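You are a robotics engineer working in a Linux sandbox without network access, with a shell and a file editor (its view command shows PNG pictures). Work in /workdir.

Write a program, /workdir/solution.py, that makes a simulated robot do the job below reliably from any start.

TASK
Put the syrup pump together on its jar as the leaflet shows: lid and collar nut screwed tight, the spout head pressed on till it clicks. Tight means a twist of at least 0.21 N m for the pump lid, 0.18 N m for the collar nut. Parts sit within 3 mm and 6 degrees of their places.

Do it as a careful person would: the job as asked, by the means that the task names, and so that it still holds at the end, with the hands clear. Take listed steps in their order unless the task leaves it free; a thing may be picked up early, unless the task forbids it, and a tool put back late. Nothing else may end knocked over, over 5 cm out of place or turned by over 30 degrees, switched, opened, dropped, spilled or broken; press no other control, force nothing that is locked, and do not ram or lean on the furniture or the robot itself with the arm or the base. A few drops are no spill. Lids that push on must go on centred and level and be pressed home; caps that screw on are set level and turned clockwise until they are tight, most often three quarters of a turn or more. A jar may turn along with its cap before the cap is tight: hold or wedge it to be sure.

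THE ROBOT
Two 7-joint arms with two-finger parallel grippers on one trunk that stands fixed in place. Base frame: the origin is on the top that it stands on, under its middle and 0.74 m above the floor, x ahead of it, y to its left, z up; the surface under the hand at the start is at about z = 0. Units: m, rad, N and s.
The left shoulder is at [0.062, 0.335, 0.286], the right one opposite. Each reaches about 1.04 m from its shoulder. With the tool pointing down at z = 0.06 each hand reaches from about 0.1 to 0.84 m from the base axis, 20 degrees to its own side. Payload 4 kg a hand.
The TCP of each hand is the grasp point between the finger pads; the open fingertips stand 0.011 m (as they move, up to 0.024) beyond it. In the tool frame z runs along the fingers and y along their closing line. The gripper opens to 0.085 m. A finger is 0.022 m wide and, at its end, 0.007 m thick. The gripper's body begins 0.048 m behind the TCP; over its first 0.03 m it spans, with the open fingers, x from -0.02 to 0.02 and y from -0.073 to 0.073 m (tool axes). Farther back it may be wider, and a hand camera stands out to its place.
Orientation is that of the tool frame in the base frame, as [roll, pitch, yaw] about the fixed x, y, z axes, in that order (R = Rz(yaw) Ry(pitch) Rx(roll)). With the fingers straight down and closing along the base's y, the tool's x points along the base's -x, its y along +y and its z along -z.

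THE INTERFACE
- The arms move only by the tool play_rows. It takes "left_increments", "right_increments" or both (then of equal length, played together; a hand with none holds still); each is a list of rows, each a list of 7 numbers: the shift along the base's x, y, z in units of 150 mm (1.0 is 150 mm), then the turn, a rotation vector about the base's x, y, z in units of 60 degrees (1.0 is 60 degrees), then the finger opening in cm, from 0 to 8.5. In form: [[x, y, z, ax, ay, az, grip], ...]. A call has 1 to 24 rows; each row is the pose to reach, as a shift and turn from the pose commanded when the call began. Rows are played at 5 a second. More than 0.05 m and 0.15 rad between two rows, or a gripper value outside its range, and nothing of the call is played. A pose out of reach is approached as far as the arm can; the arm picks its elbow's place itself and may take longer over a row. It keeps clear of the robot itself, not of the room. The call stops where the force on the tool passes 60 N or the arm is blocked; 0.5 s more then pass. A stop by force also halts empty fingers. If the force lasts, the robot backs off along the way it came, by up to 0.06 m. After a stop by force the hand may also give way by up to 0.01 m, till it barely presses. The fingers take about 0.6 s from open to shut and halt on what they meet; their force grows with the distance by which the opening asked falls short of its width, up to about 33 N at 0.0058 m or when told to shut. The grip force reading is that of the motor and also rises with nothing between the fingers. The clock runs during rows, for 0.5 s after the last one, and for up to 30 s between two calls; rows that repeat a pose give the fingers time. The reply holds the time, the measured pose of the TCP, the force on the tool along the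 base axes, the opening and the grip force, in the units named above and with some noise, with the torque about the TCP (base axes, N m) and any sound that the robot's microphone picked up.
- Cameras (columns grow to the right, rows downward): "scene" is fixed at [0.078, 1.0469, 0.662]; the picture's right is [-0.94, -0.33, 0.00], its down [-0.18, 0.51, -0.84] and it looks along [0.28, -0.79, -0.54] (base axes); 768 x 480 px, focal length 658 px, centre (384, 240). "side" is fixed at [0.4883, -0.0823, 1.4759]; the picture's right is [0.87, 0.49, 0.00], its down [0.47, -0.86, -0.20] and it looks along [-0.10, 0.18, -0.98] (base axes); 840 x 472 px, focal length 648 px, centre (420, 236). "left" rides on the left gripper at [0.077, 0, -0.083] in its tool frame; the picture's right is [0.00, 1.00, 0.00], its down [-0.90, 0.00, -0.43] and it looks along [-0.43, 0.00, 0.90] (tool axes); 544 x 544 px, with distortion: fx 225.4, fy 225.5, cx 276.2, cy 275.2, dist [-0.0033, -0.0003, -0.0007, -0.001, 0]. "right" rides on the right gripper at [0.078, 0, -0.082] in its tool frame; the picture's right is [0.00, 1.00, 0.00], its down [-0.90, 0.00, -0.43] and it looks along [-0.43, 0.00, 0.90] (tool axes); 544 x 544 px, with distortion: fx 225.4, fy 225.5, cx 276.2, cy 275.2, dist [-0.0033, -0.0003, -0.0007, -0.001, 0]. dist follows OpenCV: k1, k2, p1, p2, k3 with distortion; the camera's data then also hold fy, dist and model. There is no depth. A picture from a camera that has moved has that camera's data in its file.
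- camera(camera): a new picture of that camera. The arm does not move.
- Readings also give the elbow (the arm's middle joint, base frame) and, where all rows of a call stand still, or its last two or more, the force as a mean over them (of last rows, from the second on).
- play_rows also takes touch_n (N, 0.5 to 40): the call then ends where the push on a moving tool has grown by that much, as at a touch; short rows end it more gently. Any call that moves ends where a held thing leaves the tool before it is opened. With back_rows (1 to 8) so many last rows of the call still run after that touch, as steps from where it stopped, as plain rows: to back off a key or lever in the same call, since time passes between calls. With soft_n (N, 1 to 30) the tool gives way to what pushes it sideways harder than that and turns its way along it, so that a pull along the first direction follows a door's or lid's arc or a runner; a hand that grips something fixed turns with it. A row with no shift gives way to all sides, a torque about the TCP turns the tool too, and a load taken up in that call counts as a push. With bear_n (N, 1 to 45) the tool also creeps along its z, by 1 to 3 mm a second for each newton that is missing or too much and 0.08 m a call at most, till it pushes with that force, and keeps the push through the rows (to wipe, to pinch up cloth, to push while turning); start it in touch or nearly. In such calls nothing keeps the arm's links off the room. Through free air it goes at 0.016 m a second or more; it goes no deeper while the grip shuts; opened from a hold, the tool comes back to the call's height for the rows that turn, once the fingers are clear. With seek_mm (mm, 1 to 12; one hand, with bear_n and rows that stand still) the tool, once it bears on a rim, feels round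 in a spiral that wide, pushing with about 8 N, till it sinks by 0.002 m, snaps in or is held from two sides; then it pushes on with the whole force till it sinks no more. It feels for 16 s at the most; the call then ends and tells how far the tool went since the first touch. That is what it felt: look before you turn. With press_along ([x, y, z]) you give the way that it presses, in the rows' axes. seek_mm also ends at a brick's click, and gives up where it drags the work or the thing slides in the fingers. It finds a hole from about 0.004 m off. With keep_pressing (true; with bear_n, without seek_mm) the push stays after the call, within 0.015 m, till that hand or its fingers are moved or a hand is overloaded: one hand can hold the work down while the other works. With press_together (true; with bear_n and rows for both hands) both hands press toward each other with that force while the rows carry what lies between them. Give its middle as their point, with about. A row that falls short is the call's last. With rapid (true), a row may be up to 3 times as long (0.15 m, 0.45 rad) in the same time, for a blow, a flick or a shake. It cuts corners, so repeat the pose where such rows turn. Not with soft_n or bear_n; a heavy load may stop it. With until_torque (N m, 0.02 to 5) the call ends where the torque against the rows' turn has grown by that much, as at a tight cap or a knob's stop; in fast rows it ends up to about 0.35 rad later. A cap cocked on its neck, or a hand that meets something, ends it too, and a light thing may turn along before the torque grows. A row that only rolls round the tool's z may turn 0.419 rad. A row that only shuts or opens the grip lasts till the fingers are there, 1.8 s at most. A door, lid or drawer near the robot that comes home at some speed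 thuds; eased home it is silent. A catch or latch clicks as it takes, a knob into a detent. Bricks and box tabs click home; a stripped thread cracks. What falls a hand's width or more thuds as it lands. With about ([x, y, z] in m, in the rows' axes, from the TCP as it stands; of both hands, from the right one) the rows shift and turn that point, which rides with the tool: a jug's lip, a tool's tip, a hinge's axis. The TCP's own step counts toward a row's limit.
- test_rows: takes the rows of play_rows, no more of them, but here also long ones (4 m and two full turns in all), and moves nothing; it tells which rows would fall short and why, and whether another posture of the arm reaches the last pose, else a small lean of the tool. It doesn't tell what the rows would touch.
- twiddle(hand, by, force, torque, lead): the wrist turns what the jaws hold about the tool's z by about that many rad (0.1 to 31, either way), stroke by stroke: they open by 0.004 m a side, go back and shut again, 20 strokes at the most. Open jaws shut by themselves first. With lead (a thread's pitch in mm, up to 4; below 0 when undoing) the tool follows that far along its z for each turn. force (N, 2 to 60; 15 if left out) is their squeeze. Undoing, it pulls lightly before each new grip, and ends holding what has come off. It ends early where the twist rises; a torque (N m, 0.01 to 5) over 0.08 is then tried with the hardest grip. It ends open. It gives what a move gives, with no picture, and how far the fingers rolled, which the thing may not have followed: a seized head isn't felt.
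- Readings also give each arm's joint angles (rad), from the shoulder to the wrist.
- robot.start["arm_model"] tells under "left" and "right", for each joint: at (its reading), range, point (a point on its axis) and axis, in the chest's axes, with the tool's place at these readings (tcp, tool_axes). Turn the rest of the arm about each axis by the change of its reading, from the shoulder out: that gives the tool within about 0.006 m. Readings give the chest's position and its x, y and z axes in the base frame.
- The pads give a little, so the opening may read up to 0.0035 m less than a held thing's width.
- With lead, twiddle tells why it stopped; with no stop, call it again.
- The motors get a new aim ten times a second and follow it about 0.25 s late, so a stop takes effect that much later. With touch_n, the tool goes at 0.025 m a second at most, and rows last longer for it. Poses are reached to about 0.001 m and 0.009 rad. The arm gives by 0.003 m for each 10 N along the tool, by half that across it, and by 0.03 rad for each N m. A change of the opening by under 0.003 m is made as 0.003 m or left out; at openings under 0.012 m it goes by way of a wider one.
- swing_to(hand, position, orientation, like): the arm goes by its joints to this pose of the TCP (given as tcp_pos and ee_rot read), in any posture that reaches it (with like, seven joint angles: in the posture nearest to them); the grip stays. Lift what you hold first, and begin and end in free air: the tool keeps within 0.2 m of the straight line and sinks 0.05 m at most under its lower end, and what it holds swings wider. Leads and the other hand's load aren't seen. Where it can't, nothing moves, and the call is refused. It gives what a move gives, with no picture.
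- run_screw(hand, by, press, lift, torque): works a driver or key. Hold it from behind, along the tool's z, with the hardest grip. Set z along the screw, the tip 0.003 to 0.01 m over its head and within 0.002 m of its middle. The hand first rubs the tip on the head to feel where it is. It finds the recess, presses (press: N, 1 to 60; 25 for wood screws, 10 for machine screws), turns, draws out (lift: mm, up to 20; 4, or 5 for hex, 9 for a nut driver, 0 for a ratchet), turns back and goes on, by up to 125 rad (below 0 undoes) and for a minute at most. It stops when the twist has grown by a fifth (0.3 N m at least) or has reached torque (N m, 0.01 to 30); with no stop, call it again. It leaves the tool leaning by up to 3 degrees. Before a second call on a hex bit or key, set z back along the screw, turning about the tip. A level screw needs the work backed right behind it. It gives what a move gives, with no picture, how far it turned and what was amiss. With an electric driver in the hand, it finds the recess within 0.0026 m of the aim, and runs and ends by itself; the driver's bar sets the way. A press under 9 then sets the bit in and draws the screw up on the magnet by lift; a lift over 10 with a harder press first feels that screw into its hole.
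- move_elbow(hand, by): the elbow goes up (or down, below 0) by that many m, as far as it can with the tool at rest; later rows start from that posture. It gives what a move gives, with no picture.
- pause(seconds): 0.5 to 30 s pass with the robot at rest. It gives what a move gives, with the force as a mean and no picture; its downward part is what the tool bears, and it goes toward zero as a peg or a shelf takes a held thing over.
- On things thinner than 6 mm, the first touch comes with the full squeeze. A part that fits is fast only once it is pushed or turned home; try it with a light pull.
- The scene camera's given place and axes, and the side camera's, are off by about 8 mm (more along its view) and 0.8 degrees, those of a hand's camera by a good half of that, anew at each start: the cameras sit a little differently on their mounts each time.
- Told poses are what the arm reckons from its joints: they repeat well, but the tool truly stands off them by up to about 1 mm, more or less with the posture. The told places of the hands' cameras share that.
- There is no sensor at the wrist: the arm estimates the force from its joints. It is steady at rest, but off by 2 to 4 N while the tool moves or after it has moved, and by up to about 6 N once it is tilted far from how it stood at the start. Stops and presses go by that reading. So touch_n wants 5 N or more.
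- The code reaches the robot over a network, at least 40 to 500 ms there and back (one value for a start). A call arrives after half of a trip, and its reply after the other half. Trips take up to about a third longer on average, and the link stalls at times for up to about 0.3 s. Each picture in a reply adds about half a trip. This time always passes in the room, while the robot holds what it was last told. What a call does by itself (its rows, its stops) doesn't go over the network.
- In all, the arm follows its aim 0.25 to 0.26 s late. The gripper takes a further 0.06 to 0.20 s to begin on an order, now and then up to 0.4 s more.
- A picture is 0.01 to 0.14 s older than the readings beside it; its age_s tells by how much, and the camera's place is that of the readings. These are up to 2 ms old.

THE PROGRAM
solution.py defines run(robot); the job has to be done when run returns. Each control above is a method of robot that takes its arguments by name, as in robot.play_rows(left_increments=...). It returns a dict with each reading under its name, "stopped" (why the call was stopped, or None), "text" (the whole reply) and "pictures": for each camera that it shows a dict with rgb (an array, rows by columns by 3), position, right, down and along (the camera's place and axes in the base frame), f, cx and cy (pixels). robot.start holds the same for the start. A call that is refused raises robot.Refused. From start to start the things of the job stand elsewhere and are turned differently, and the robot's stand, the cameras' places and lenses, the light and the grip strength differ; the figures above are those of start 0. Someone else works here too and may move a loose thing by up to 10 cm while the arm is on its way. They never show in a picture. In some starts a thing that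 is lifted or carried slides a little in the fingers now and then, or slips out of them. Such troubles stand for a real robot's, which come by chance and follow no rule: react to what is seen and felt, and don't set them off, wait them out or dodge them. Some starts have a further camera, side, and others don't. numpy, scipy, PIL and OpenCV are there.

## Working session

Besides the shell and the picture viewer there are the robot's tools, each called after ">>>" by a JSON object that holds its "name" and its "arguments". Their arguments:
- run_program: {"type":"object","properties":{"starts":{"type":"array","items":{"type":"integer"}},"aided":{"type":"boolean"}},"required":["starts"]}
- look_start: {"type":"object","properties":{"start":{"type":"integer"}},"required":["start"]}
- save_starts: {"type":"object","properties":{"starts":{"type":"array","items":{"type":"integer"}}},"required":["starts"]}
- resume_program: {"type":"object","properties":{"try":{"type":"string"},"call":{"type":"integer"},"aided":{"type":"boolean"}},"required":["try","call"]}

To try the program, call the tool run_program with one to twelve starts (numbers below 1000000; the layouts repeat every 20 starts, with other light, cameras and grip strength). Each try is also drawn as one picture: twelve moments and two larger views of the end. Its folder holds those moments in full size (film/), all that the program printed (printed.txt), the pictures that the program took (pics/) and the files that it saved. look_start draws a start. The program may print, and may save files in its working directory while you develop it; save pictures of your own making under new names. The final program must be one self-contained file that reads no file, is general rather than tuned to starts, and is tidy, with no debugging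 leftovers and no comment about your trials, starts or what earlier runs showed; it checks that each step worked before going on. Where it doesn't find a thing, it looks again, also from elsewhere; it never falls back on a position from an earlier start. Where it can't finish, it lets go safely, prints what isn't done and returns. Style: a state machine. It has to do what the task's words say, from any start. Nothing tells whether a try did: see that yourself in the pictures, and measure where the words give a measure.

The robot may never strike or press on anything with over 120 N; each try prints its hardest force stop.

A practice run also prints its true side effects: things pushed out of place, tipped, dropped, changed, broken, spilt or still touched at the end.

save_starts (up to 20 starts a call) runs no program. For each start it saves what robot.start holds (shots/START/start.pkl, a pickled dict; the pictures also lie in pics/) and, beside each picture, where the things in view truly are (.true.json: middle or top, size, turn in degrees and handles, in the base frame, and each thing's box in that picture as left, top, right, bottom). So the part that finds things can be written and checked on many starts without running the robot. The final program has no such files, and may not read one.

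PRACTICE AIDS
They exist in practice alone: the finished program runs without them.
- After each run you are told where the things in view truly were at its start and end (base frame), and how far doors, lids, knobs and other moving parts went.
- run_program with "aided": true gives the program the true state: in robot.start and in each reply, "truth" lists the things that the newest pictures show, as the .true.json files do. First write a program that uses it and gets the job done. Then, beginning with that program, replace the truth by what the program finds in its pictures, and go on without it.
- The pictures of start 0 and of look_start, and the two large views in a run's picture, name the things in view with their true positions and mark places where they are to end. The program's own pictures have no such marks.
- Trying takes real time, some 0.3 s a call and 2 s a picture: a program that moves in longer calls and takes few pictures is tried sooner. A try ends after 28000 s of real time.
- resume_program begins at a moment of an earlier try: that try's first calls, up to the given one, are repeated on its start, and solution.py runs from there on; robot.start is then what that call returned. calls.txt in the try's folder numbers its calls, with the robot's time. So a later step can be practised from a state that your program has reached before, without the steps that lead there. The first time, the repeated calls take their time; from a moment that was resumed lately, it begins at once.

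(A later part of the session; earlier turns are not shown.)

View /workdir/view/b.png

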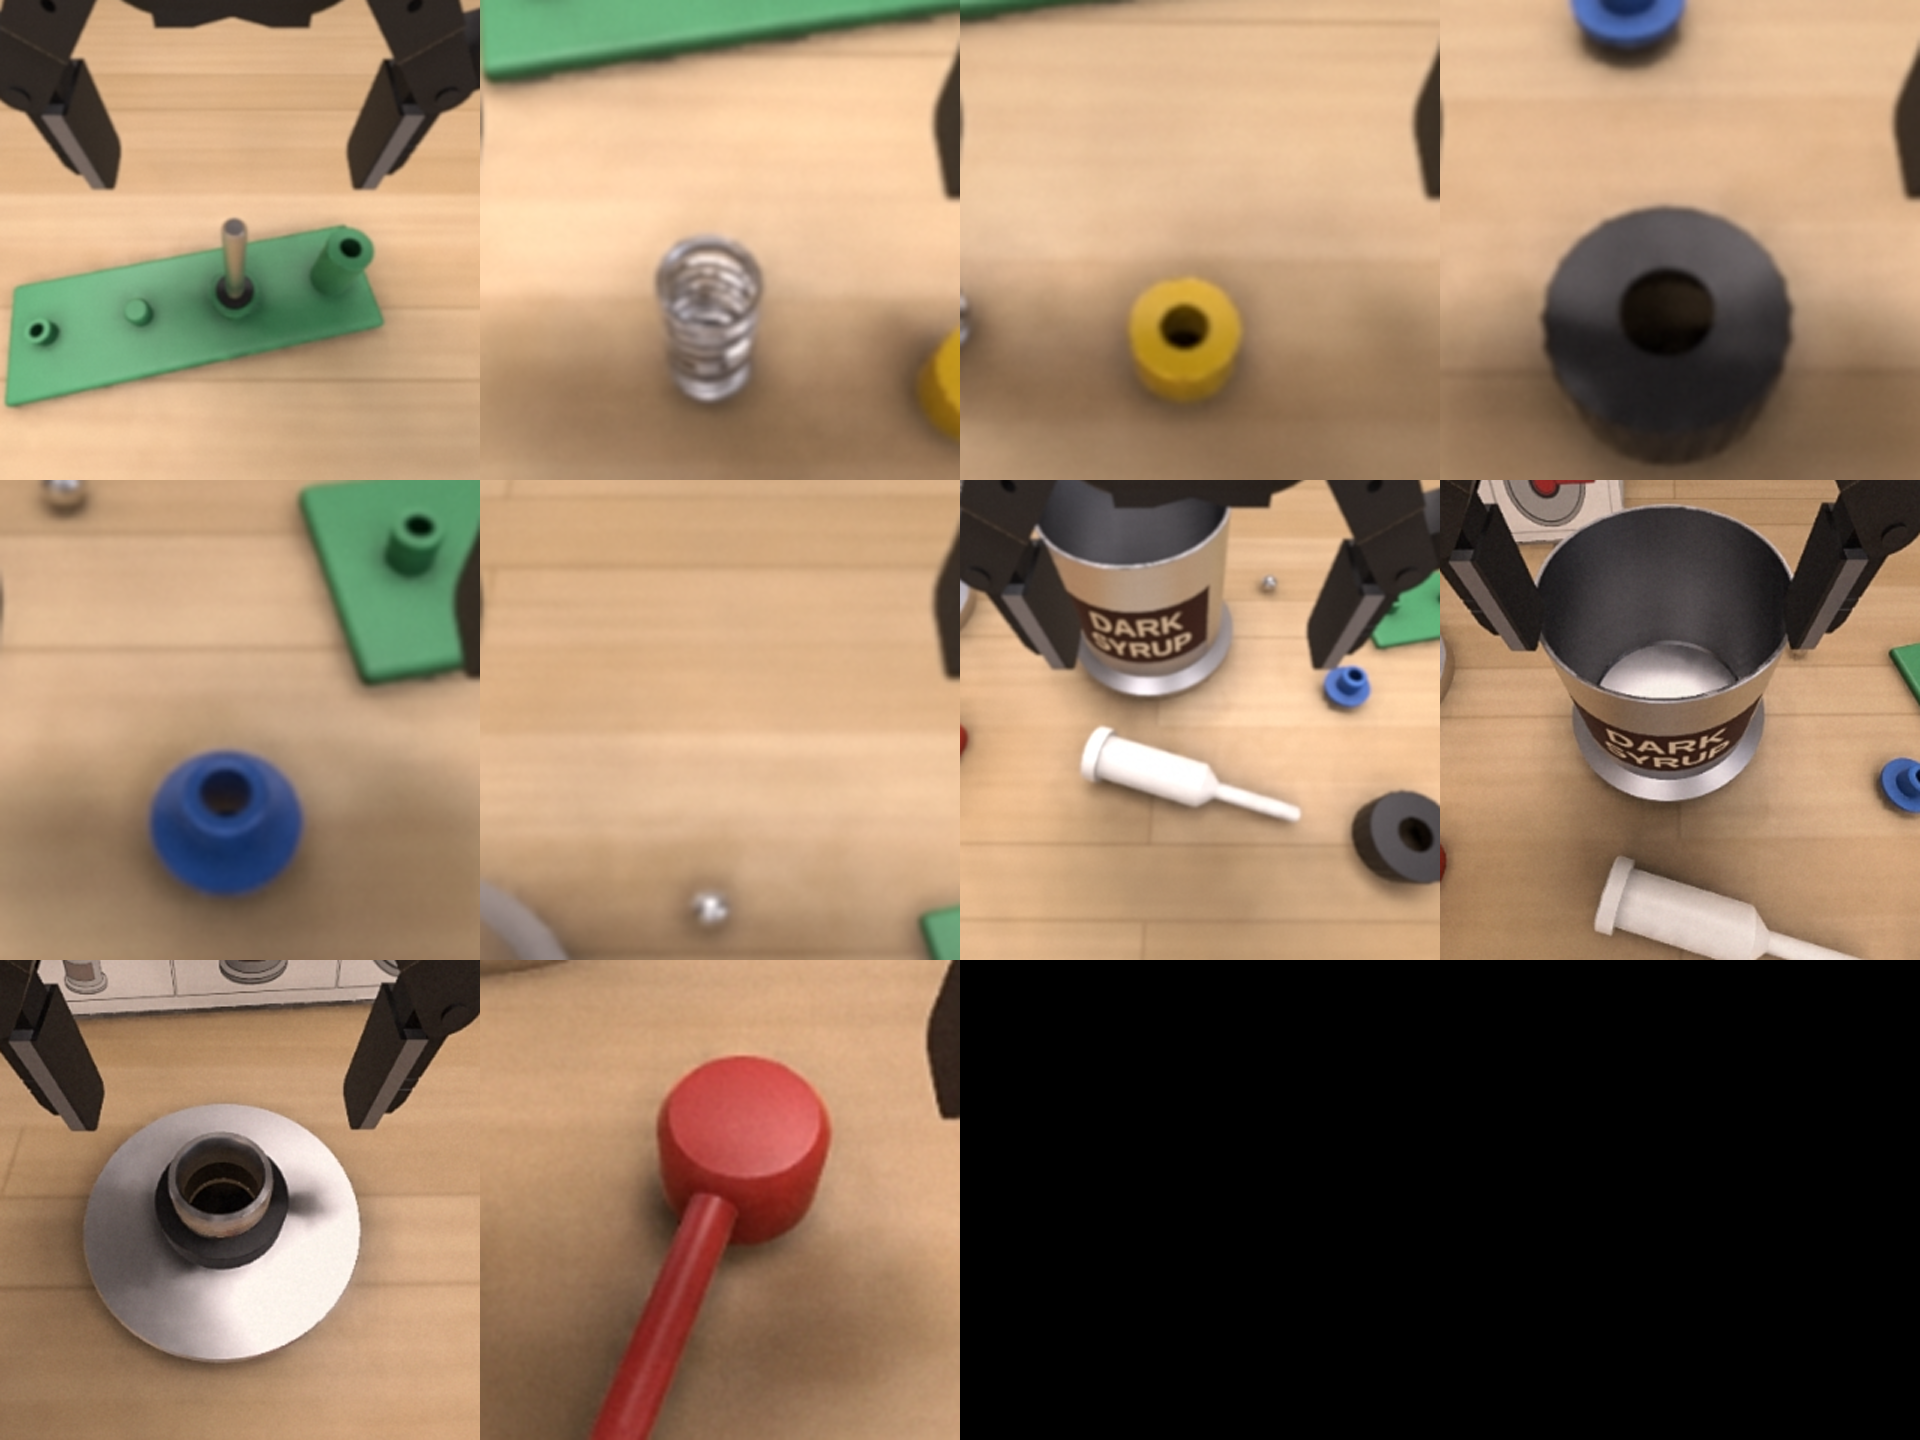

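```bash
cd /workdir; cat > dev/lib0.py <<'EOF'
import numpy as np, cv2, pickle, json
from scipy.spatial.transform import Rotation as Rot
DOWN = np.array([[-1.,0,0],[0,1,0],[0,0,-1]])
def rz(a): return Rot.from_rotvec([0,0,a]).as_matrix()
def rv(v): return Rot.from_rotvec(v).as_matrix()
class H:
    def __init__(s, robot):
        s.r=robot; s.last=robot.start; s.grip={h:min(8.5,robot.start[h+'_gripper_width']*100) for h in ('left','right')}
        s.cmd={h:s.pose(h) for h in ('left','right')}; s.log=[]
    def pose(s,h):
        return np.array(s.last[h+'_tcp_pos']), Rot.from_euler('xyz',s.last[h+'_ee_rot']).as_matrix()
    def sync(s,h): s.cmd[h]=s.pose(h)
    def go(s,h,p=None,R=None,grip=None,step=0.04,turn=0.13,hold=0,**kw):
        p0,R0=s.cmd[h]
        p=p0 if p is None else np.array(p,float); R=R0 if R is None else R
        if grip is not None: s.grip[h]=grip
        d=p-p0; w=Rot.from_matrix(R@R0.T).as_rotvec()
        n=max(1,int(np.ceil(max(np.linalg.norm(d)/step,np.linalg.norm(w)/turn))))
        m=min(n,24-hold)
        rows=[[*(d*k/n/0.15),*(w*k/n/(np.pi/3)),s.grip[h]] for k in range(1,m+1)]
        rows+=[rows[-1]]*hold
        s.last=s.r.play_rows(**{h+'_increments':[[float(x) for x in r] for r in rows]},**kw)
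        s.cmd[h]=(p0+d*m/n, rv(w*m/n)@R0)
        ex=s.extra()
        if ex: print('   note',h,ex)
        if s.last['stopped'] or np.linalg.norm(s.pose(h)[0]-s.cmd[h][0])>0.006:
            print('   stopped',s.last['stopped'],'err',s.err(h)); s.sync(h)
        elif m<n: return s.go(h,p,R,None,step,turn,hold,**kw)
        return s.last
    def extra(s):
        std=('clock','_tcp_pos','_ee_rot','_ft_force','_ft_torque','_gripper_width','_grip_force','_joint angles','_elbow','chest','joints allow')
        return [l for l in s.last['text'].split('\n') if not any(k in l.split(':')[0] for k in std)]
    def err(s,h): return np.round((s.pose(h)[0]-s.cmd[h][0])*1000,1)
    def st(s,h):
        l=s.last
        return f"t={l['clock']} p={l[h+'_tcp_pos']} e={s.err(h)} F={l[h+'_ft_force']} T={l[h+'_ft_torque']} w={l[h+'_gripper_width']} g={l[h+'_grip_force']}"
    def swing(s,h,p,R,like=None):
        kw={} if like is None else dict(like=list(like))
        s.last=s.r.swing_to(hand=h,position=[float(x) for x in p],orientation=[float(x) for x in Rot.from_matrix(R).as_euler('xyz')],**kw)
        s.cmd[h]=(np.array(p,float),R)
    def cam(s,c,tag=''):
        r=s.r.camera(camera=c); s.last={**s.last,**r}
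        s.log.append(dict(tag=tag,cam=c,pic=r['pictures'][c],last={k:v for k,v in s.last.items() if k!='pictures'}))
        return r['pictures'][c]
    def truth(s): return {t['name']:t for t in s.last['truth']}
    def save(s): pickle.dump(s.log,open('log.pkl','wb'))
def look_R(along, down_hint):
    a=np.array(along,float); a/=np.linalg.norm(a)
    d=np.array(down_hint,float); d-=a*(d@a); d/=np.linalg.norm(d)
    r=np.cross(d,a)
    C=np.array([[0,1,0],[-0.9026,0,-0.4305],[-0.4305,0,0.9026]]).T
    return np.array([r,d,a]).T@C.T
EOF
cat dev/lib0.py > solution.py; cat >> solution.py <<'EOF'
def run(robot):
  h=H(robot)
  try:
    T={t['name']:t for t in robot.start['truth']}
    e=np.radians(35)
    a=np.array([0,-np.cos(e),-np.sin(e)]); d=np.array([0,np.sin(e),-np.cos(e)])
    R=look_R(a,d); cp=np.array([0.36,0.10,0.42])
    h.go('left',[0.36,0.2,0.42])
    h.swing('left',cp-R@np.array([0.077,0,-0.083]),R)
    print(h.st('left'),h.last['left_joint angles'])
    print(list(robot.camera(camera='left')))
    for name,z,dist,up in [('pump plunger',0.098,0.11,0.05),('pump spring',0.045,0.08,0.03),('portion ring',0.028,0.075,0.02),('collar nut',0.034,0.085,0.02),('guide bush',0.036,0.075,0.02),('pump lid',0.05,0.13,0.03),('spout head',0.034,0.10,0.02)]:
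        c=np.array(T[name]['centre'])
        if name=='spout head': c[:2]-=0.032*np.array([np.cos(np.radians(159)),np.sin(np.radians(159))])
        G=rz(np.pi/2)@DOWN
        if name in('pump lid','spout head'):
            h.go('left',h.cmd['left'][0]+[0,0.3,0.1])
        h.go('right',[0.33,-0.1,0.2],G,grip=6.5)
        h.go('right',[c[0],c[1],0.2],G); h.go('right',[c[0],c[1],z],G,hold=1)
        print(name,h.st('right'))
        h.go('right',grip=0,hold=2); print('  ',h.st('right'))
        h.cam('right',name+' grip')
        h.go('right',[c[0],c[1],0.2],G); h.go('right',[0.36,-0.1,0.22],G)
        if name in('pump lid','spout head'):
            h.go('left',h.cmd['left'][0]-[0,0.3,0.1])
        for tilt in (0,50):
            Rr=rv([e+np.radians(tilt),0,0])@G
            p=cp+a*(dist+0.015*(tilt>0)+0.03*(tilt>0 and name in ('pump plunger','pump spring')))-d*up
            if tilt==0: h.go('right',p+a*0.06,Rr)
            h.go('right',p,Rr,hold=1); print('  ',h.st('right'))
            h.cam('left',name+' %d'%tilt)
        h.go('right',p+a*0.06)
        h.go('right',[0.36,-0.1,0.22],G)
        if name in('pump lid','spout head'):
            h.go('left',h.cmd['left'][0]+[0,0.3,0.1])
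        h.go('right',[c[0],c[1],0.2],G); h.go('right',[c[0],c[1],z+0.0005],G,hold=1); h.go('right',grip=6.5,hold=1); h.go('right',[c[0],c[1],0.2],G)
        h.go('right',[0.33,-0.1,0.2],G)
        if name in('pump lid','spout head'):
            h.go('left',h.cmd['left'][0]-[0,0.3,0.1])
  finally: h.save()
EOF
```

```text
(no output)
```

>>> {"name": "run_program", "arguments": {"starts": [9], "aided": true}}

```text
start 9: the program ran to its end; ended at 220 s after 144 calls; force stops 0; side effects: none; picture: runs/004_start9/film.png
truly, at the start (base frame, m): syrup jar middle [0.384, 0.086, 0.058], turned -90.0 degrees; pump barrel middle [0.251, 0.051, 0.014], turned 161.0 degrees; valve ball middle [0.437, -0.016, 0.007], turned 36.0 degrees; pump spring middle [0.281, -0.167, 0.023], turned 126.0 degrees; pump plunger middle [0.428, -0.225, 0.054], turned -78.0 degrees; guide bush middle [0.327, -0.065, 0.013], turned 158.0 degrees; portion ring middle [0.273, -0.229, 0.008], turned 0.0 degrees; pump lid middle [0.411, 0.307, 0.022], turned -22.0 degrees; collar nut middle [0.219, -0.077, 0.014], turned -111.0 degrees; spout head middle [0.251, 0.246, 0.013], turned 159.0 degrees; drain rack middle [0.423, -0.2, 0.027], turned -78.0 degrees; leaflet middle [0.648, 0.344, 0.133], turned -85.0 degrees
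truly, at the end (base frame, m): syrup jar middle [0.384, 0.086, 0.058], turned -90.0 degrees; pump barrel middle [0.251, 0.051, 0.014], turned 161.0 degrees; valve ball middle [0.437, -0.016, 0.007], turned 36.0 degrees; pump spring middle [0.28, -0.166, 0.023], turned 127.0 degrees; pump plunger middle [0.435, -0.255, 0.047], turned -86.0 degrees; guide bush middle [0.327, -0.065, 0.013], turned 159.0 degrees; portion ring middle [0.272, -0.229, 0.008], turned 0.0 degrees; pump lid middle [0.411, 0.307, 0.022], turned -22.0 degrees; collar nut middle [0.218, -0.077, 0.014], turned -111.0 degrees; spout head middle [0.255, 0.258, 0.013], turned 146.0 degrees; drain rack middle [0.422, -0.2, 0.027], turned -79.0 degrees
hand): the arm was blocked (upper arm on something outside); the commanded pose is now the measured one err [0.  4.5 8.3]
   note right ['the right upper arm leant on something, up to 13 N', 'stops so far: 1']
   note left ['stops so far: 1']
   note right ['right hand out of reach, approached as far as the arm can: row 8 (row 8: joint 6, 7 at its end (1 is at the shoulder); short by 0.035 m and 0.0 rad)', 'stops so far: 1']
   stopped None err [ -18.  -146.4    6.4]
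   note right ['right hand out of reach, approached as far as the arm can: row 1 (row 1: joint 6, 7 at its end (1 is at the shoulder); short by 0.024 m and 0.0 rad)', 'stops so far: 1']
   stopped None err [ -18.7 -138.7  146.8]
   note right ['left_mean force: [-4.7, 1.92, 0.8]', 'right_mean force: [-0.5, 0.35, 1.32]', 'stops so far: 1']
   note right ['right hand out of reach, approached as far as the arm can: row 1 (row 1: joint 6, 7 at its end (1 is at the shoulder); short by 0.033 m and 0.017 rad)', 'stops so far: 1']
   stopped None err [ -17.5 -137.4   -3.2]
   note right ['stops so far: 1']
   note left ['stops so far: 1']
   note left ['stops so far: 1']
   note right ['left_mean force: [-4.19, 0.56, 1.15]', 'right_mean force: [-0.76, -2.27, 0.94]', 'stops so far: 1']
   note right ['stops so far: 1']
   note right ['stops so far: 1']
spout head t=186.2 p=[0.2805, 0.2358, 0.0368] e=[-0.4  1.3  2.8] F=[-0.4, -1.1, 6.4] T=[0.44, 0.22, 0.01] w=0.0659 g=2.0
   note right ['left_mean force: [-4.2, 0.57, 1.14]', 'right_mean force: [-0.58, -1.56, 4.7]', 'stops so far: 1']
   t=188.3 p=[0.2808, 0.2347, 0.0336] e=[-0.1  0.2 -0.4] F=[-0.7, -1.8, 1.3] T=[0.42, -0.1, -0.01] w=0.0378 g=34.6
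   note right ['stops so far: 1']
   note right ['stops so far: 1']
   note left ['stops so far: 1']
   note right ['stops so far: 1']
   note right ['stops so far: 1']
   t=198.0 p=[0.3594, 0.0066, 0.3788] e=[-0.6 -0.  -0.2] F=[-0.4, -2.8, -2.3] T=[0.51, -0.02, -0.18] w=0.0378 g=35.1
   note right ['stops so far: 1']
   t=200.3 p=[0.3593, -0.0052, 0.3706] e=[-0.7  0.5  0.2] F=[1.7, -1.3, -2.8] T=[0.54, -0.03, 0.03] w=0.0378 g=34.4
   note right ['stops so far: 1']
   note right ['stops so far: 1']
   note left ['stops so far: 1']
   note right ['stops so far: 1']
   note right ['stops so far: 1']
   note right ['left_mean force: [-5.11, 0.34, 2.08]', 'right_mean force: [-0.26, -2.65, 1.44]', 'stops so far: 1']
   note right ['stops so far: 1']
   note right ['stops so far: 1']
   note left ['stops so far: 1']
```

```bash
cd /workdir; grep -v "note.*mean force\|note [a-z]* \['stops" runs/004_start9/printed.txt | cut -c1-220|head -50; python3 -c "
import cv2,pickle,numpy as np
L=pickle.load(open('runs/004_start9/log.pkl','rb'))
o=[]
for l in L:
    if l['cam']=='left':
        i=l['pic']['rgb'][...,::-1]
        o.append(cv2.resize(i[130:400,140:410],(480,480),interpolation=cv2.INTER_CUBIC))
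o+=[o[0]*0]*2
cv2.imwrite('view/b.png',np.vstack([np.hstack(o[j:j+4]) for j in (0,4,8,12)]))
"
```

```text
t=6.5 p=[0.36, 0.0311, 0.3305] e=[0.  0.3 0.1] F=[-5.1, 0.9, 2.8] T=[0.08, -0.5, 0.59] w=0.085 g=0.1 [-0.874, 0.99, -1.4, 2.272, -1.119, 0.436, 2.416]
['stopped', 'text', 'taken', 'truth', 'pictures']
   note right ['right hand out of reach, approached as far as the arm can: row 4 (row 4: joint 6, 7 at its end (1 is at the shoulder); short by 0.014 m and 0.0 rad)']
   stopped None err [-9.1 11.1 -0.6]
   note right ['right hand out of reach, approached as far as the arm can: row 3 (row 3: joint 6, 7 at its end (1 is at the shoulder); short by 0.012 m and 0.0 rad)']
   stopped None err [-3.6  1.9 11.4]
pump plunger t=12.6 p=[0.4244, -0.2231, 0.1094] e=[0. 0. 0.] F=[-0.9, -2.2, 1.2] T=[0.35, -0.12, 0.13] w=0.0651 g=0.1
   t=14.4 p=[0.4247, -0.2231, 0.1103] e=[0.3 0.  0.9] F=[0.3, -2.4, 3.7] T=[0.38, -0.28, 0.04] w=0.0101 g=34.7
   note right ['right hand out of reach, approached as far as the arm can: row 2 (row 2: joint 6, 7 at its end (1 is at the shoulder); short by 0.02 m and 0.0 rad)']
   stopped None err [ -4.1   1.8 -49.8]
   t=20.6 p=[0.3606, -0.0194, 0.3976] e=[ 0.6 -0.6 -0.3] F=[0.5, -2.8, -0.5] T=[0.36, 0.02, -0.1] w=0.0097 g=35.1
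   t=23.8 p=[0.3608, -0.0554, 0.3722] e=[0.8 0.2 0.1] F=[2.0, -1.3, -0.8] T=[0.17, -0.06, 0.08] w=0.0097 g=34.7
   note right ['the right upper arm leant on something, up to 14 N']
   note right ['the right upper arm leant on something, up to 9 N']
   note right ['right hand out of reach, approached as far as the arm can: row 4 (row 4: joint 6, 7 at its end (1 is at the shoulder); short by 0.017 m and 0.0 rad)']
   stopped None err [-7.6 14.5  1.8]
   note right ['right hand out of reach, approached as far as the arm can: row 3 (row 3: joint 6, 7 at its end (1 is at the shoulder); short by 0.012 m and 0.0 rad)']
   stopped None err [-1.1  2.8 20. ]
   note right ['right hand out of reach, approached as far as the arm can: row 2 (row 2: joint 6, 7 at its end (1 is at the shoulder); short by 0.009 m and 0.0 rad)']
   stopped None err [ -3.9   1.8 -44.9]
pump spring t=40.6 p=[0.2806, -0.1674, 0.0449] e=[-0.4 -0.4 -0.1] F=[-0.5, -1.9, 0.6] T=[0.28, -0.05, -0.04] w=0.0655 g=0.0
   t=42.2 p=[0.2808, -0.1675, 0.045] e=[-0.2 -0.5  0. ] F=[-0.3, -1.9, 0.5] T=[0.28, 0.01, -0.05] w=0.0207 g=34.5
   t=48.9 p=[0.3593, 0.0171, 0.3985] e=[-0.7 -0.2 -0.2] F=[1.8, -2.3, -1.7] T=[0.34, 0.0, 0.01] w=0.0207 g=34.5
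   t=51.5 p=[0.3602, -0.0195, 0.3724] e=[ 0.2  0.1 -0.5] F=[0.8, -1.1, -2.4] T=[0.4, -0.07, 0.01] w=0.0207 g=34.4
portion ring t=67.5 p=[0.2721, -0.2286, 0.0281] e=[-0.9  0.4  0.1] F=[-1.0, -1.4, 1.7] T=[0.27, -0.17, 0.06] w=0.0647 g=0.1
   t=69.1 p=[0.2722, -0.2286, 0.0282] e=[-0.8  0.4  0.2] F=[-1.0, -1.5, 1.9] T=[0.29, -0.16, 0.05] w=0.0242 g=35.2
   t=75.4 p=[0.3597, 0.0268, 0.3939] e=[-0.3 -0.3  0.5] F=[0.7, -1.6, -0.3] T=[0.28, -0.15, -0.09] w=0.0242 g=34.4
   t=77.8 p=[0.3602, 0.0147, 0.3855] e=[ 0.2 -0.1  0.7] F=[1.8, -0.3, -1.1] T=[0.27, 0.07, 0.19] w=0.0242 g=35.1
collar nut t=93.7 p=[0.2183, -0.0772, 0.0344] e=[-0.7 -0.2  0.4] F=[-0.6, -1.6, 2.1] T=[0.23, -0.11, 0.09] w=0.0651 g=0.1
   t=95.3 p=[0.2184, -0.0772, 0.0346] e=[-0.6 -0.2  0.6] F=[-0.6, -1.8, 2.5] T=[0.25, -0.07, 0.07] w=0.0519 g=35.2
   t=101.7 p=[0.3594, 0.0193, 0.3879] e=[-0.6  0.4  0.3] F=[-0.1, -2.3, -0.5] T=[0.24, -0.07, -0.24] w=0.0519 g=34.5
   t=104.1 p=[0.359, 0.0065, 0.3794] e=[-1.  -0.1  0.4] F=[2.6, -0.6, -2.0] T=[0.29, 0.07, 0.25] w=0.0519 g=35.2
guide bush t=119.0 p=[0.3268, -0.0649, 0.0361] e=[-0.2  0.1  0.1] F=[-0.8, -2.2, 2.2] T=[0.38, -0.16, 0.02] w=0.0647 g=0.0
   t=120.8 p=[0.3269, -0.0649, 0.0364] e=[-0.1  0.1  0.4] F=[-0.5, -2.3, 1.9] T=[0.37, -0.13, 0.03] w=0.0175 g=34.5
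   t=127.3 p=[0.3596, 0.0272, 0.3927] e=[-0.4  0.1 -0.7] F=[-0.1, -2.2, -1.3] T=[0.46, -0.08, -0.08] w=0.0175 g=34.5
   t=129.7 p=[0.3601, 0.0146, 0.3842] e=[ 0.1 -0.2 -0.6] F=[1.6, -1.9, -1.7] T=[0.37, 0.11, 0.07] w=0.0175 g=34.3
   note right ['right hand out of reach, approached as far as the arm can: row 8 (row 8: joint 6, 7 at its end (1 is at the shoulder); short by 0.02 m and 0.0 rad)']
   stopped None err [-2.720e+01 -1.297e+02  1.000e-01]
   note right ['right hand out of reach, approached as far as the arm can: row 1 (row 1: joint 6, 7 at its end (1 is at the shoulder); short by 0.028 m and 0.0 rad)']
   stopped None err [ -26.7 -127.4  145.7]
pump lid t=148.6 p=[0.3843, 0.1796, 0.1957] e=[0. 0. 0.] F=[-0.9, -1.2, 1.1] T=[0.3, -0.25, 0.03] w=0.0655 g=0.0
   t=150.4 p=[0.3845, 0.1796, 0.1955] e=[ 0.2  0.  -0.2] F=[-0.8, -1.4, 1.1] T=[0.32, -0.22, 0.0] w=0.0 g=28.3
   note right ['right hand out of reach, approached as far as the arm can: row 1 (row 1: joint 7 at its end (1 is at the shoulder); short by 0.031 m and 0.0 rad)']
   stopped None err [ -25.7 -126.7   -4.4]
   t=159.1 p=[0.3598, -0.0233, 0.3697] e=[-0.2  0.4 -0.3] F=[0.5, -2.8, -1.9] T=[0.6, 0.1, -0.14] w=0.0 g=27.7
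   t=161.4 p=[0.3596, -0.0368, 0.362] e=[-0.4 -0.8  0.6] F=[2.3, -0.2, -2.2] T=[0.48, 0.08, 0.2] w=0.0 g=28.3
   note right ['the right upper arm leant on something, up to 35 N', 'stops so far: 1', 'stopped in row 2 (right hand): the arm was blocked (upper arm on something outside); the commanded pose is now the measured one']
   stopped stopped in row 2 (right hand): the arm was blocked (upper arm on something outside); the commanded pose is now the measured one err [0.  4.5 8.3]
   note right ['the right upper arm leant on something, up to 13 N', 'stops so far: 1']
   note right ['right hand out of reach, approached as far as the arm can: row 8 (row 8: joint 6, 7 at its end (1 is at the shoulder); short by 0.035 m and 0.0 rad)', 'stops so far: 1']
```

View /workdir/view/b.png

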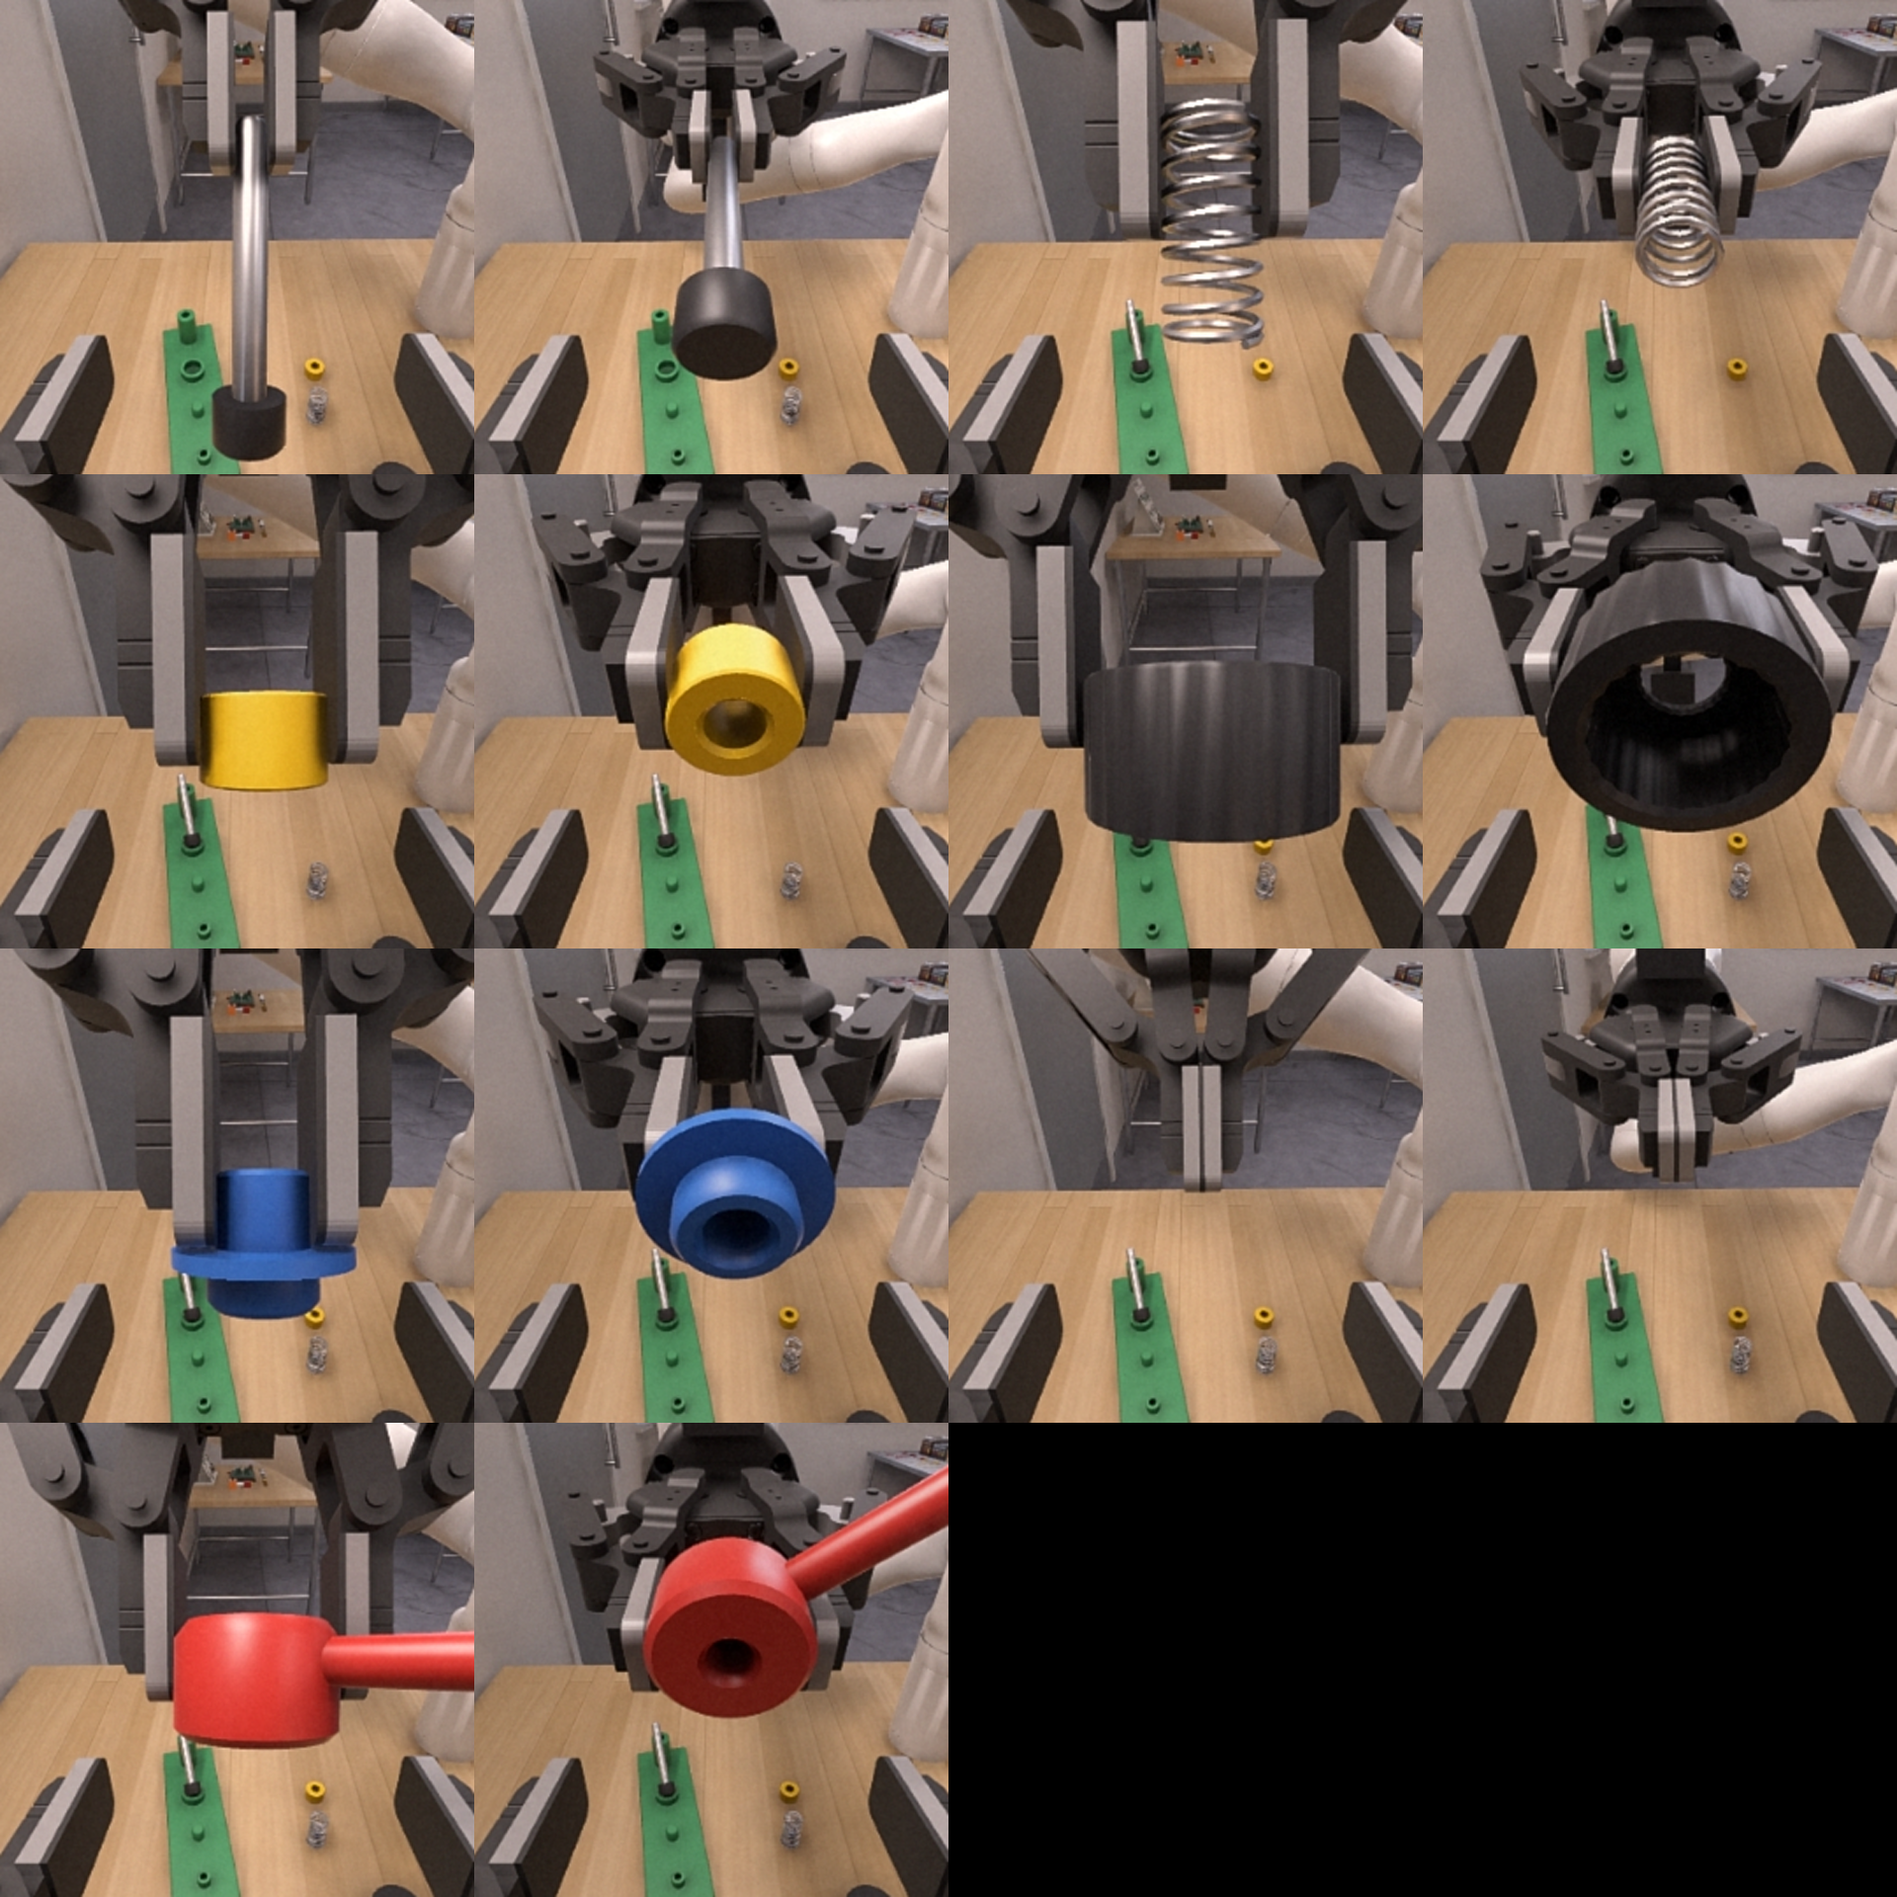

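```bash
cd /workdir
python3 -c "
import pickle,numpy as np
for i in range(20):
    s=pickle.load(open(f'shots/{i}/start.pkl','rb'))
    print(i,s['left_joint angles'],s['left_elbow'],s['right_joint angles'],s['right_elbow'],np.round(s['pictures']['scene']['position'],2),np.round(s['pictures']['side']['position'],2))
L=pickle.load(open('runs/004_start9/log.pkl','rb'))
for l in L: print(l['tag'],l['last']['right_joint angles'],l['last']['right_elbow'])
"; ls runs/004_start9/film
```

```text
0 [0.356, 0.211, 0.944, 1.634, -0.171, 1.384, -2.532] [0.15, 0.305, 0.696] [0.799, 0.37, -0.007, 1.445, 0.002, 1.326, 2.335] [0.1701, -0.224, 0.678] [0.08 1.05 0.66] [ 0.49 -0.08  1.48]
1 [0.145, 0.258, -0.391, 1.4, 0.096, 1.503, 2.613] [0.165, 0.3209, 0.6929] [-0.48, 0.487, -1.031, 1.515, 0.422, 1.377, 2.562] [0.2259, -0.4262, 0.6601] [0.96 0.41 0.88] [0.9  0.05 1.4 ]
2 [-0.009, 0.271, -0.572, 1.459, 0.145, 1.452, 2.578] [0.169, 0.3369, 0.6921] [-0.344, 0.565, -0.979, 1.508, 0.478, 1.321, 2.461] [0.266, -0.4121, 0.644] [0.96 0.32 0.94] [0.44 0.36 1.44]
3 [-0.023, 0.239, -0.538, 1.499, 0.122, 1.435, 2.623] [0.1571, 0.3379, 0.6951] [-0.122, 0.328, -0.766, 1.494, 0.229, 1.412, 2.487] [0.189, -0.353, 0.686] [1.15 0.48 0.83] [0.54 0.5  1.47]
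4 [0.154, 0.372, -0.496, 1.503, 0.18, 1.312, 2.475] [0.2091, 0.3131, 0.6791] [-0.508, 0.511, -1.141, 1.428, 0.463, 1.492, 2.522] [0.2309, -0.4348, 0.6561] [-0.5   0.76  0.97] [-0.03 -0.02  1.05]
5 [0.621, 0.452, 1.349, 1.639, -0.445, 1.412, -2.361] [0.2201, 0.228, 0.6621] [0.412, 0.454, -0.298, 1.375, 0.133, 1.333, 2.428] [0.23, -0.262, 0.6651] [-0.13 -0.3   0.91] [0.58 0.31 1.45]
6 [0.51, 0.429, -0.175, 1.126, 0.072, 1.592, 2.473] [0.215, 0.25, 0.669] [2.096, -0.565, 1.29, 1.806, 0.543, 1.517, 2.253] [0.1789, -0.5159, 0.6442] [-0.22 -0.57  1.17] [0.05 0.02 1.06]
7 [-0.335, 0.372, -0.702, 1.553, 0.246, 1.307, 2.744] [0.1988, 0.385, 0.6789] [-0.026, 0.356, -0.716, 1.438, 0.234, 1.433, 2.452] [0.203, -0.3409, 0.682] [-0.17 -0.38  0.88] [0.26 0.03 1.15]
8 [-0.017, 0.347, -0.66, 1.524, 0.213, 1.346, 2.478] [0.199, 0.339, 0.6828] [2.054, -0.51, 1.258, 1.696, 0.483, 1.609, 2.327] [0.1618, -0.5018, 0.6562] [ 0.59 -0.56  0.9 ] [-0.12  0.01  1.09]
9 [0.206, 0.606, -0.489, 1.171, 0.276, 1.428, 2.482] [0.2933, 0.288, 0.6331] [-0.757, 0.668, -1.496, 1.6, 0.668, 1.501, 2.368] [0.2379, -0.514, 0.62] [-0.08 -0.45  0.83] [0.28 0.02 1.11]
10 [0.052, 0.033, -0.157, 1.649, 0.002, 1.461, 2.93] [0.0742, 0.3351, 0.706] [-0.073, 0.328, -0.721, 1.471, 0.218, 1.424, 2.489] [0.1911, -0.347, 0.685] [-0.05 -0.43  0.78] [0.26 0.05 1.07]
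11 [0.19, 0.417, -0.483, 1.545, 0.201, 1.229, 2.435] [0.2261, 0.304, 0.672] [-0.641, 0.576, -1.33, 1.497, 0.56, 1.501, 2.454] [0.234, -0.4721, 0.6422] [-0.29 -0.33  0.84] [ 0.32 -0.05  1.13]
12 [-0.059, 0.372, -0.705, 1.611, 0.251, 1.251, 2.45] [0.2079, 0.3459, 0.6789] [-0.284, 0.278, -0.848, 1.58, 0.211, 1.381, 2.555] [0.164, -0.368, 0.6919] [-0.14  0.15  0.74] [0.55 0.18 1.04]
13 [-0.052, 0.272, -0.632, 1.438, 0.161, 1.484, 2.564] [0.1689, 0.3418, 0.6921] [-0.41, 0.351, -0.71, 1.649, 0.241, 1.23, 2.791] [0.1869, -0.3929, 0.682] [1.33 0.37 1.09] [0.72 0.27 1.03]
14 [2.423, -0.712, 1.677, 1.672, 0.716, 1.424, 2.3] [0.2711, 0.4979, 0.609] [-0.452, 0.522, -1.105, 1.412, 0.463, 1.485, 2.506] [0.2401, -0.427, 0.654] [-0.21 -0.46  0.81] [-0.08  0.06  1.12]
15 [-0.068, 0.342, -0.67, 1.628, 0.22, 1.248, 2.496] [0.196, 0.3462, 0.6839] [-0.017, 0.353, -0.695, 1.452, 0.223, 1.419, 2.461] [0.2009, -0.3391, 0.6818] [-0.25 -0.4   0.78] [-0.03  0.14  1.06]
16 [0.195, 0.609, -0.49, 1.216, 0.279, 1.379, 2.48] [0.295, 0.29, 0.6319] [-0.756, 0.728, -1.506, 1.674, 0.733, 1.45, 2.306] [0.253, -0.5267, 0.6039] [ 0.14 -0.4   0.91] [-0.64  1.04  1.11]
17 [-0.23, 0.305, -0.771, 1.724, 0.23, 1.201, 2.541] [0.1779, 0.3649, 0.688] [0.4, 0.209, -0.337, 1.525, 0.07, 1.419, 2.402] [0.141, -0.302, 0.6979] [0.13 0.88 0.89] [0.65 0.46 1.43]
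18 [0.211, 0.464, 0.929, 1.473, -0.372, 1.391, -2.409] [0.2501, 0.2969, 0.6599] [0.749, 0.347, -0.059, 1.433, 0.021, 1.36, 2.332] [0.1691, -0.2371, 0.6821] [-0.27 -0.21  0.82] [-0.06 -0.03  1.39]
19 [-0.016, 0.333, -0.628, 1.566, 0.201, 1.307, 2.501] [0.194, 0.339, 0.685] [-0.703, 0.546, -1.377, 1.457, 0.536, 1.567, 2.499] [0.2159, -0.4761, 0.649] [0.36 0.77 0.61] [ 0.02 -0.14  0.98]
pump plunger grip [-0.375, 1.621, -2.073, 2.0, 1.408, 2.049, 3.061] [0.4461, -0.498, 0.2699]
pump plunger 0 [-0.246, 1.147, -2.344, 1.681, 1.082, 1.606, 2.943] [0.4259, -0.4389, 0.4631]
pump plunger 50 [-0.487, 1.943, -2.559, 2.26, 1.417, 1.089, 3.007] [0.3999, -0.529, 0.1361]
pump spring grip [-0.185, 1.445, -1.717, 2.375, 1.375, 1.585, 2.512] [0.467, -0.419, 0.3449]
pump spring 0 [-0.157, 1.129, -2.292, 1.635, 1.121, 1.585, 2.92] [0.431, -0.4049, 0.47]
pump spring 50 [-0.422, 1.915, -2.485, 2.265, 1.534, 1.023, 2.941] [0.4151, -0.5079, 0.1482]
portion ring grip [-0.344, 1.545, -1.759, 2.51, 1.401, 1.662, 2.538] [0.4509, -0.484, 0.3029]
portion ring 0 [-0.131, 1.14, -2.281, 1.635, 1.145, 1.581, 2.911] [0.435, -0.3951, 0.466]
portion ring 50 [-0.356, 1.841, -2.431, 2.243, 1.632, 0.972, 2.847] [0.435, -0.487, 0.1771]
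collar nut grip [0.176, 1.293, -1.52, 2.307, 1.393, 1.347, 2.255] [0.4592, -0.27, 0.4069]
collar nut 0 [-0.18, 1.122, -2.25, 1.66, 1.105, 1.531, 2.93] [0.4281, -0.4128, 0.473]
collar nut 50 [-0.414, 1.836, -2.384, 2.258, 1.611, 0.916, 2.869] [0.426, -0.5091, 0.18]
guide bush grip [-0.003, 1.377, -1.553, 2.059, 1.407, 1.464, 2.665] [0.4721, -0.3429, 0.3731]
guide bush 0 [-0.192, 1.082, -2.204, 1.639, 1.073, 1.482, 2.96] [0.419, -0.4152, 0.4881]
guide bush 50 [-0.44, 1.778, -2.314, 2.241, 1.607, 0.831, 2.861] [0.4272, -0.5199, 0.203]
pump lid grip [0.63, 1.414, -2.026, 1.005, 1.688, 2.039, 3.058] [0.4041, -0.0981, 0.357]
pump lid 0 [-0.253, 1.215, -2.346, 1.765, 1.121, 1.59, 2.904] [0.4361, -0.4442, 0.4368]
pump lid 50 [-0.442, 1.97, -2.531, 2.278, 1.492, 1.077, 2.99] [0.404, -0.5121, 0.125]
spout head grip [0.721, 1.452, -1.504, 1.169, 1.431, 1.557, 2.826] [0.3809, -0.0632, 0.3422]
spout head 0 [-0.19, 1.164, -2.29, 1.703, 1.131, 1.564, 2.909] [0.435, -0.419, 0.4561]
spout head 50 [-0.401, 1.897, -2.449, 2.267, 1.583, 0.998, 2.913] [0.4211, -0.502, 0.1549]
00_0s.png
01_18s.png
02_37s.png
03_48s.png
04_66s.png
05_83s.png
06_101s.png
07_121s.png
08_144s.png
09_163s.png
10_193s.png
11_220s.png
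```

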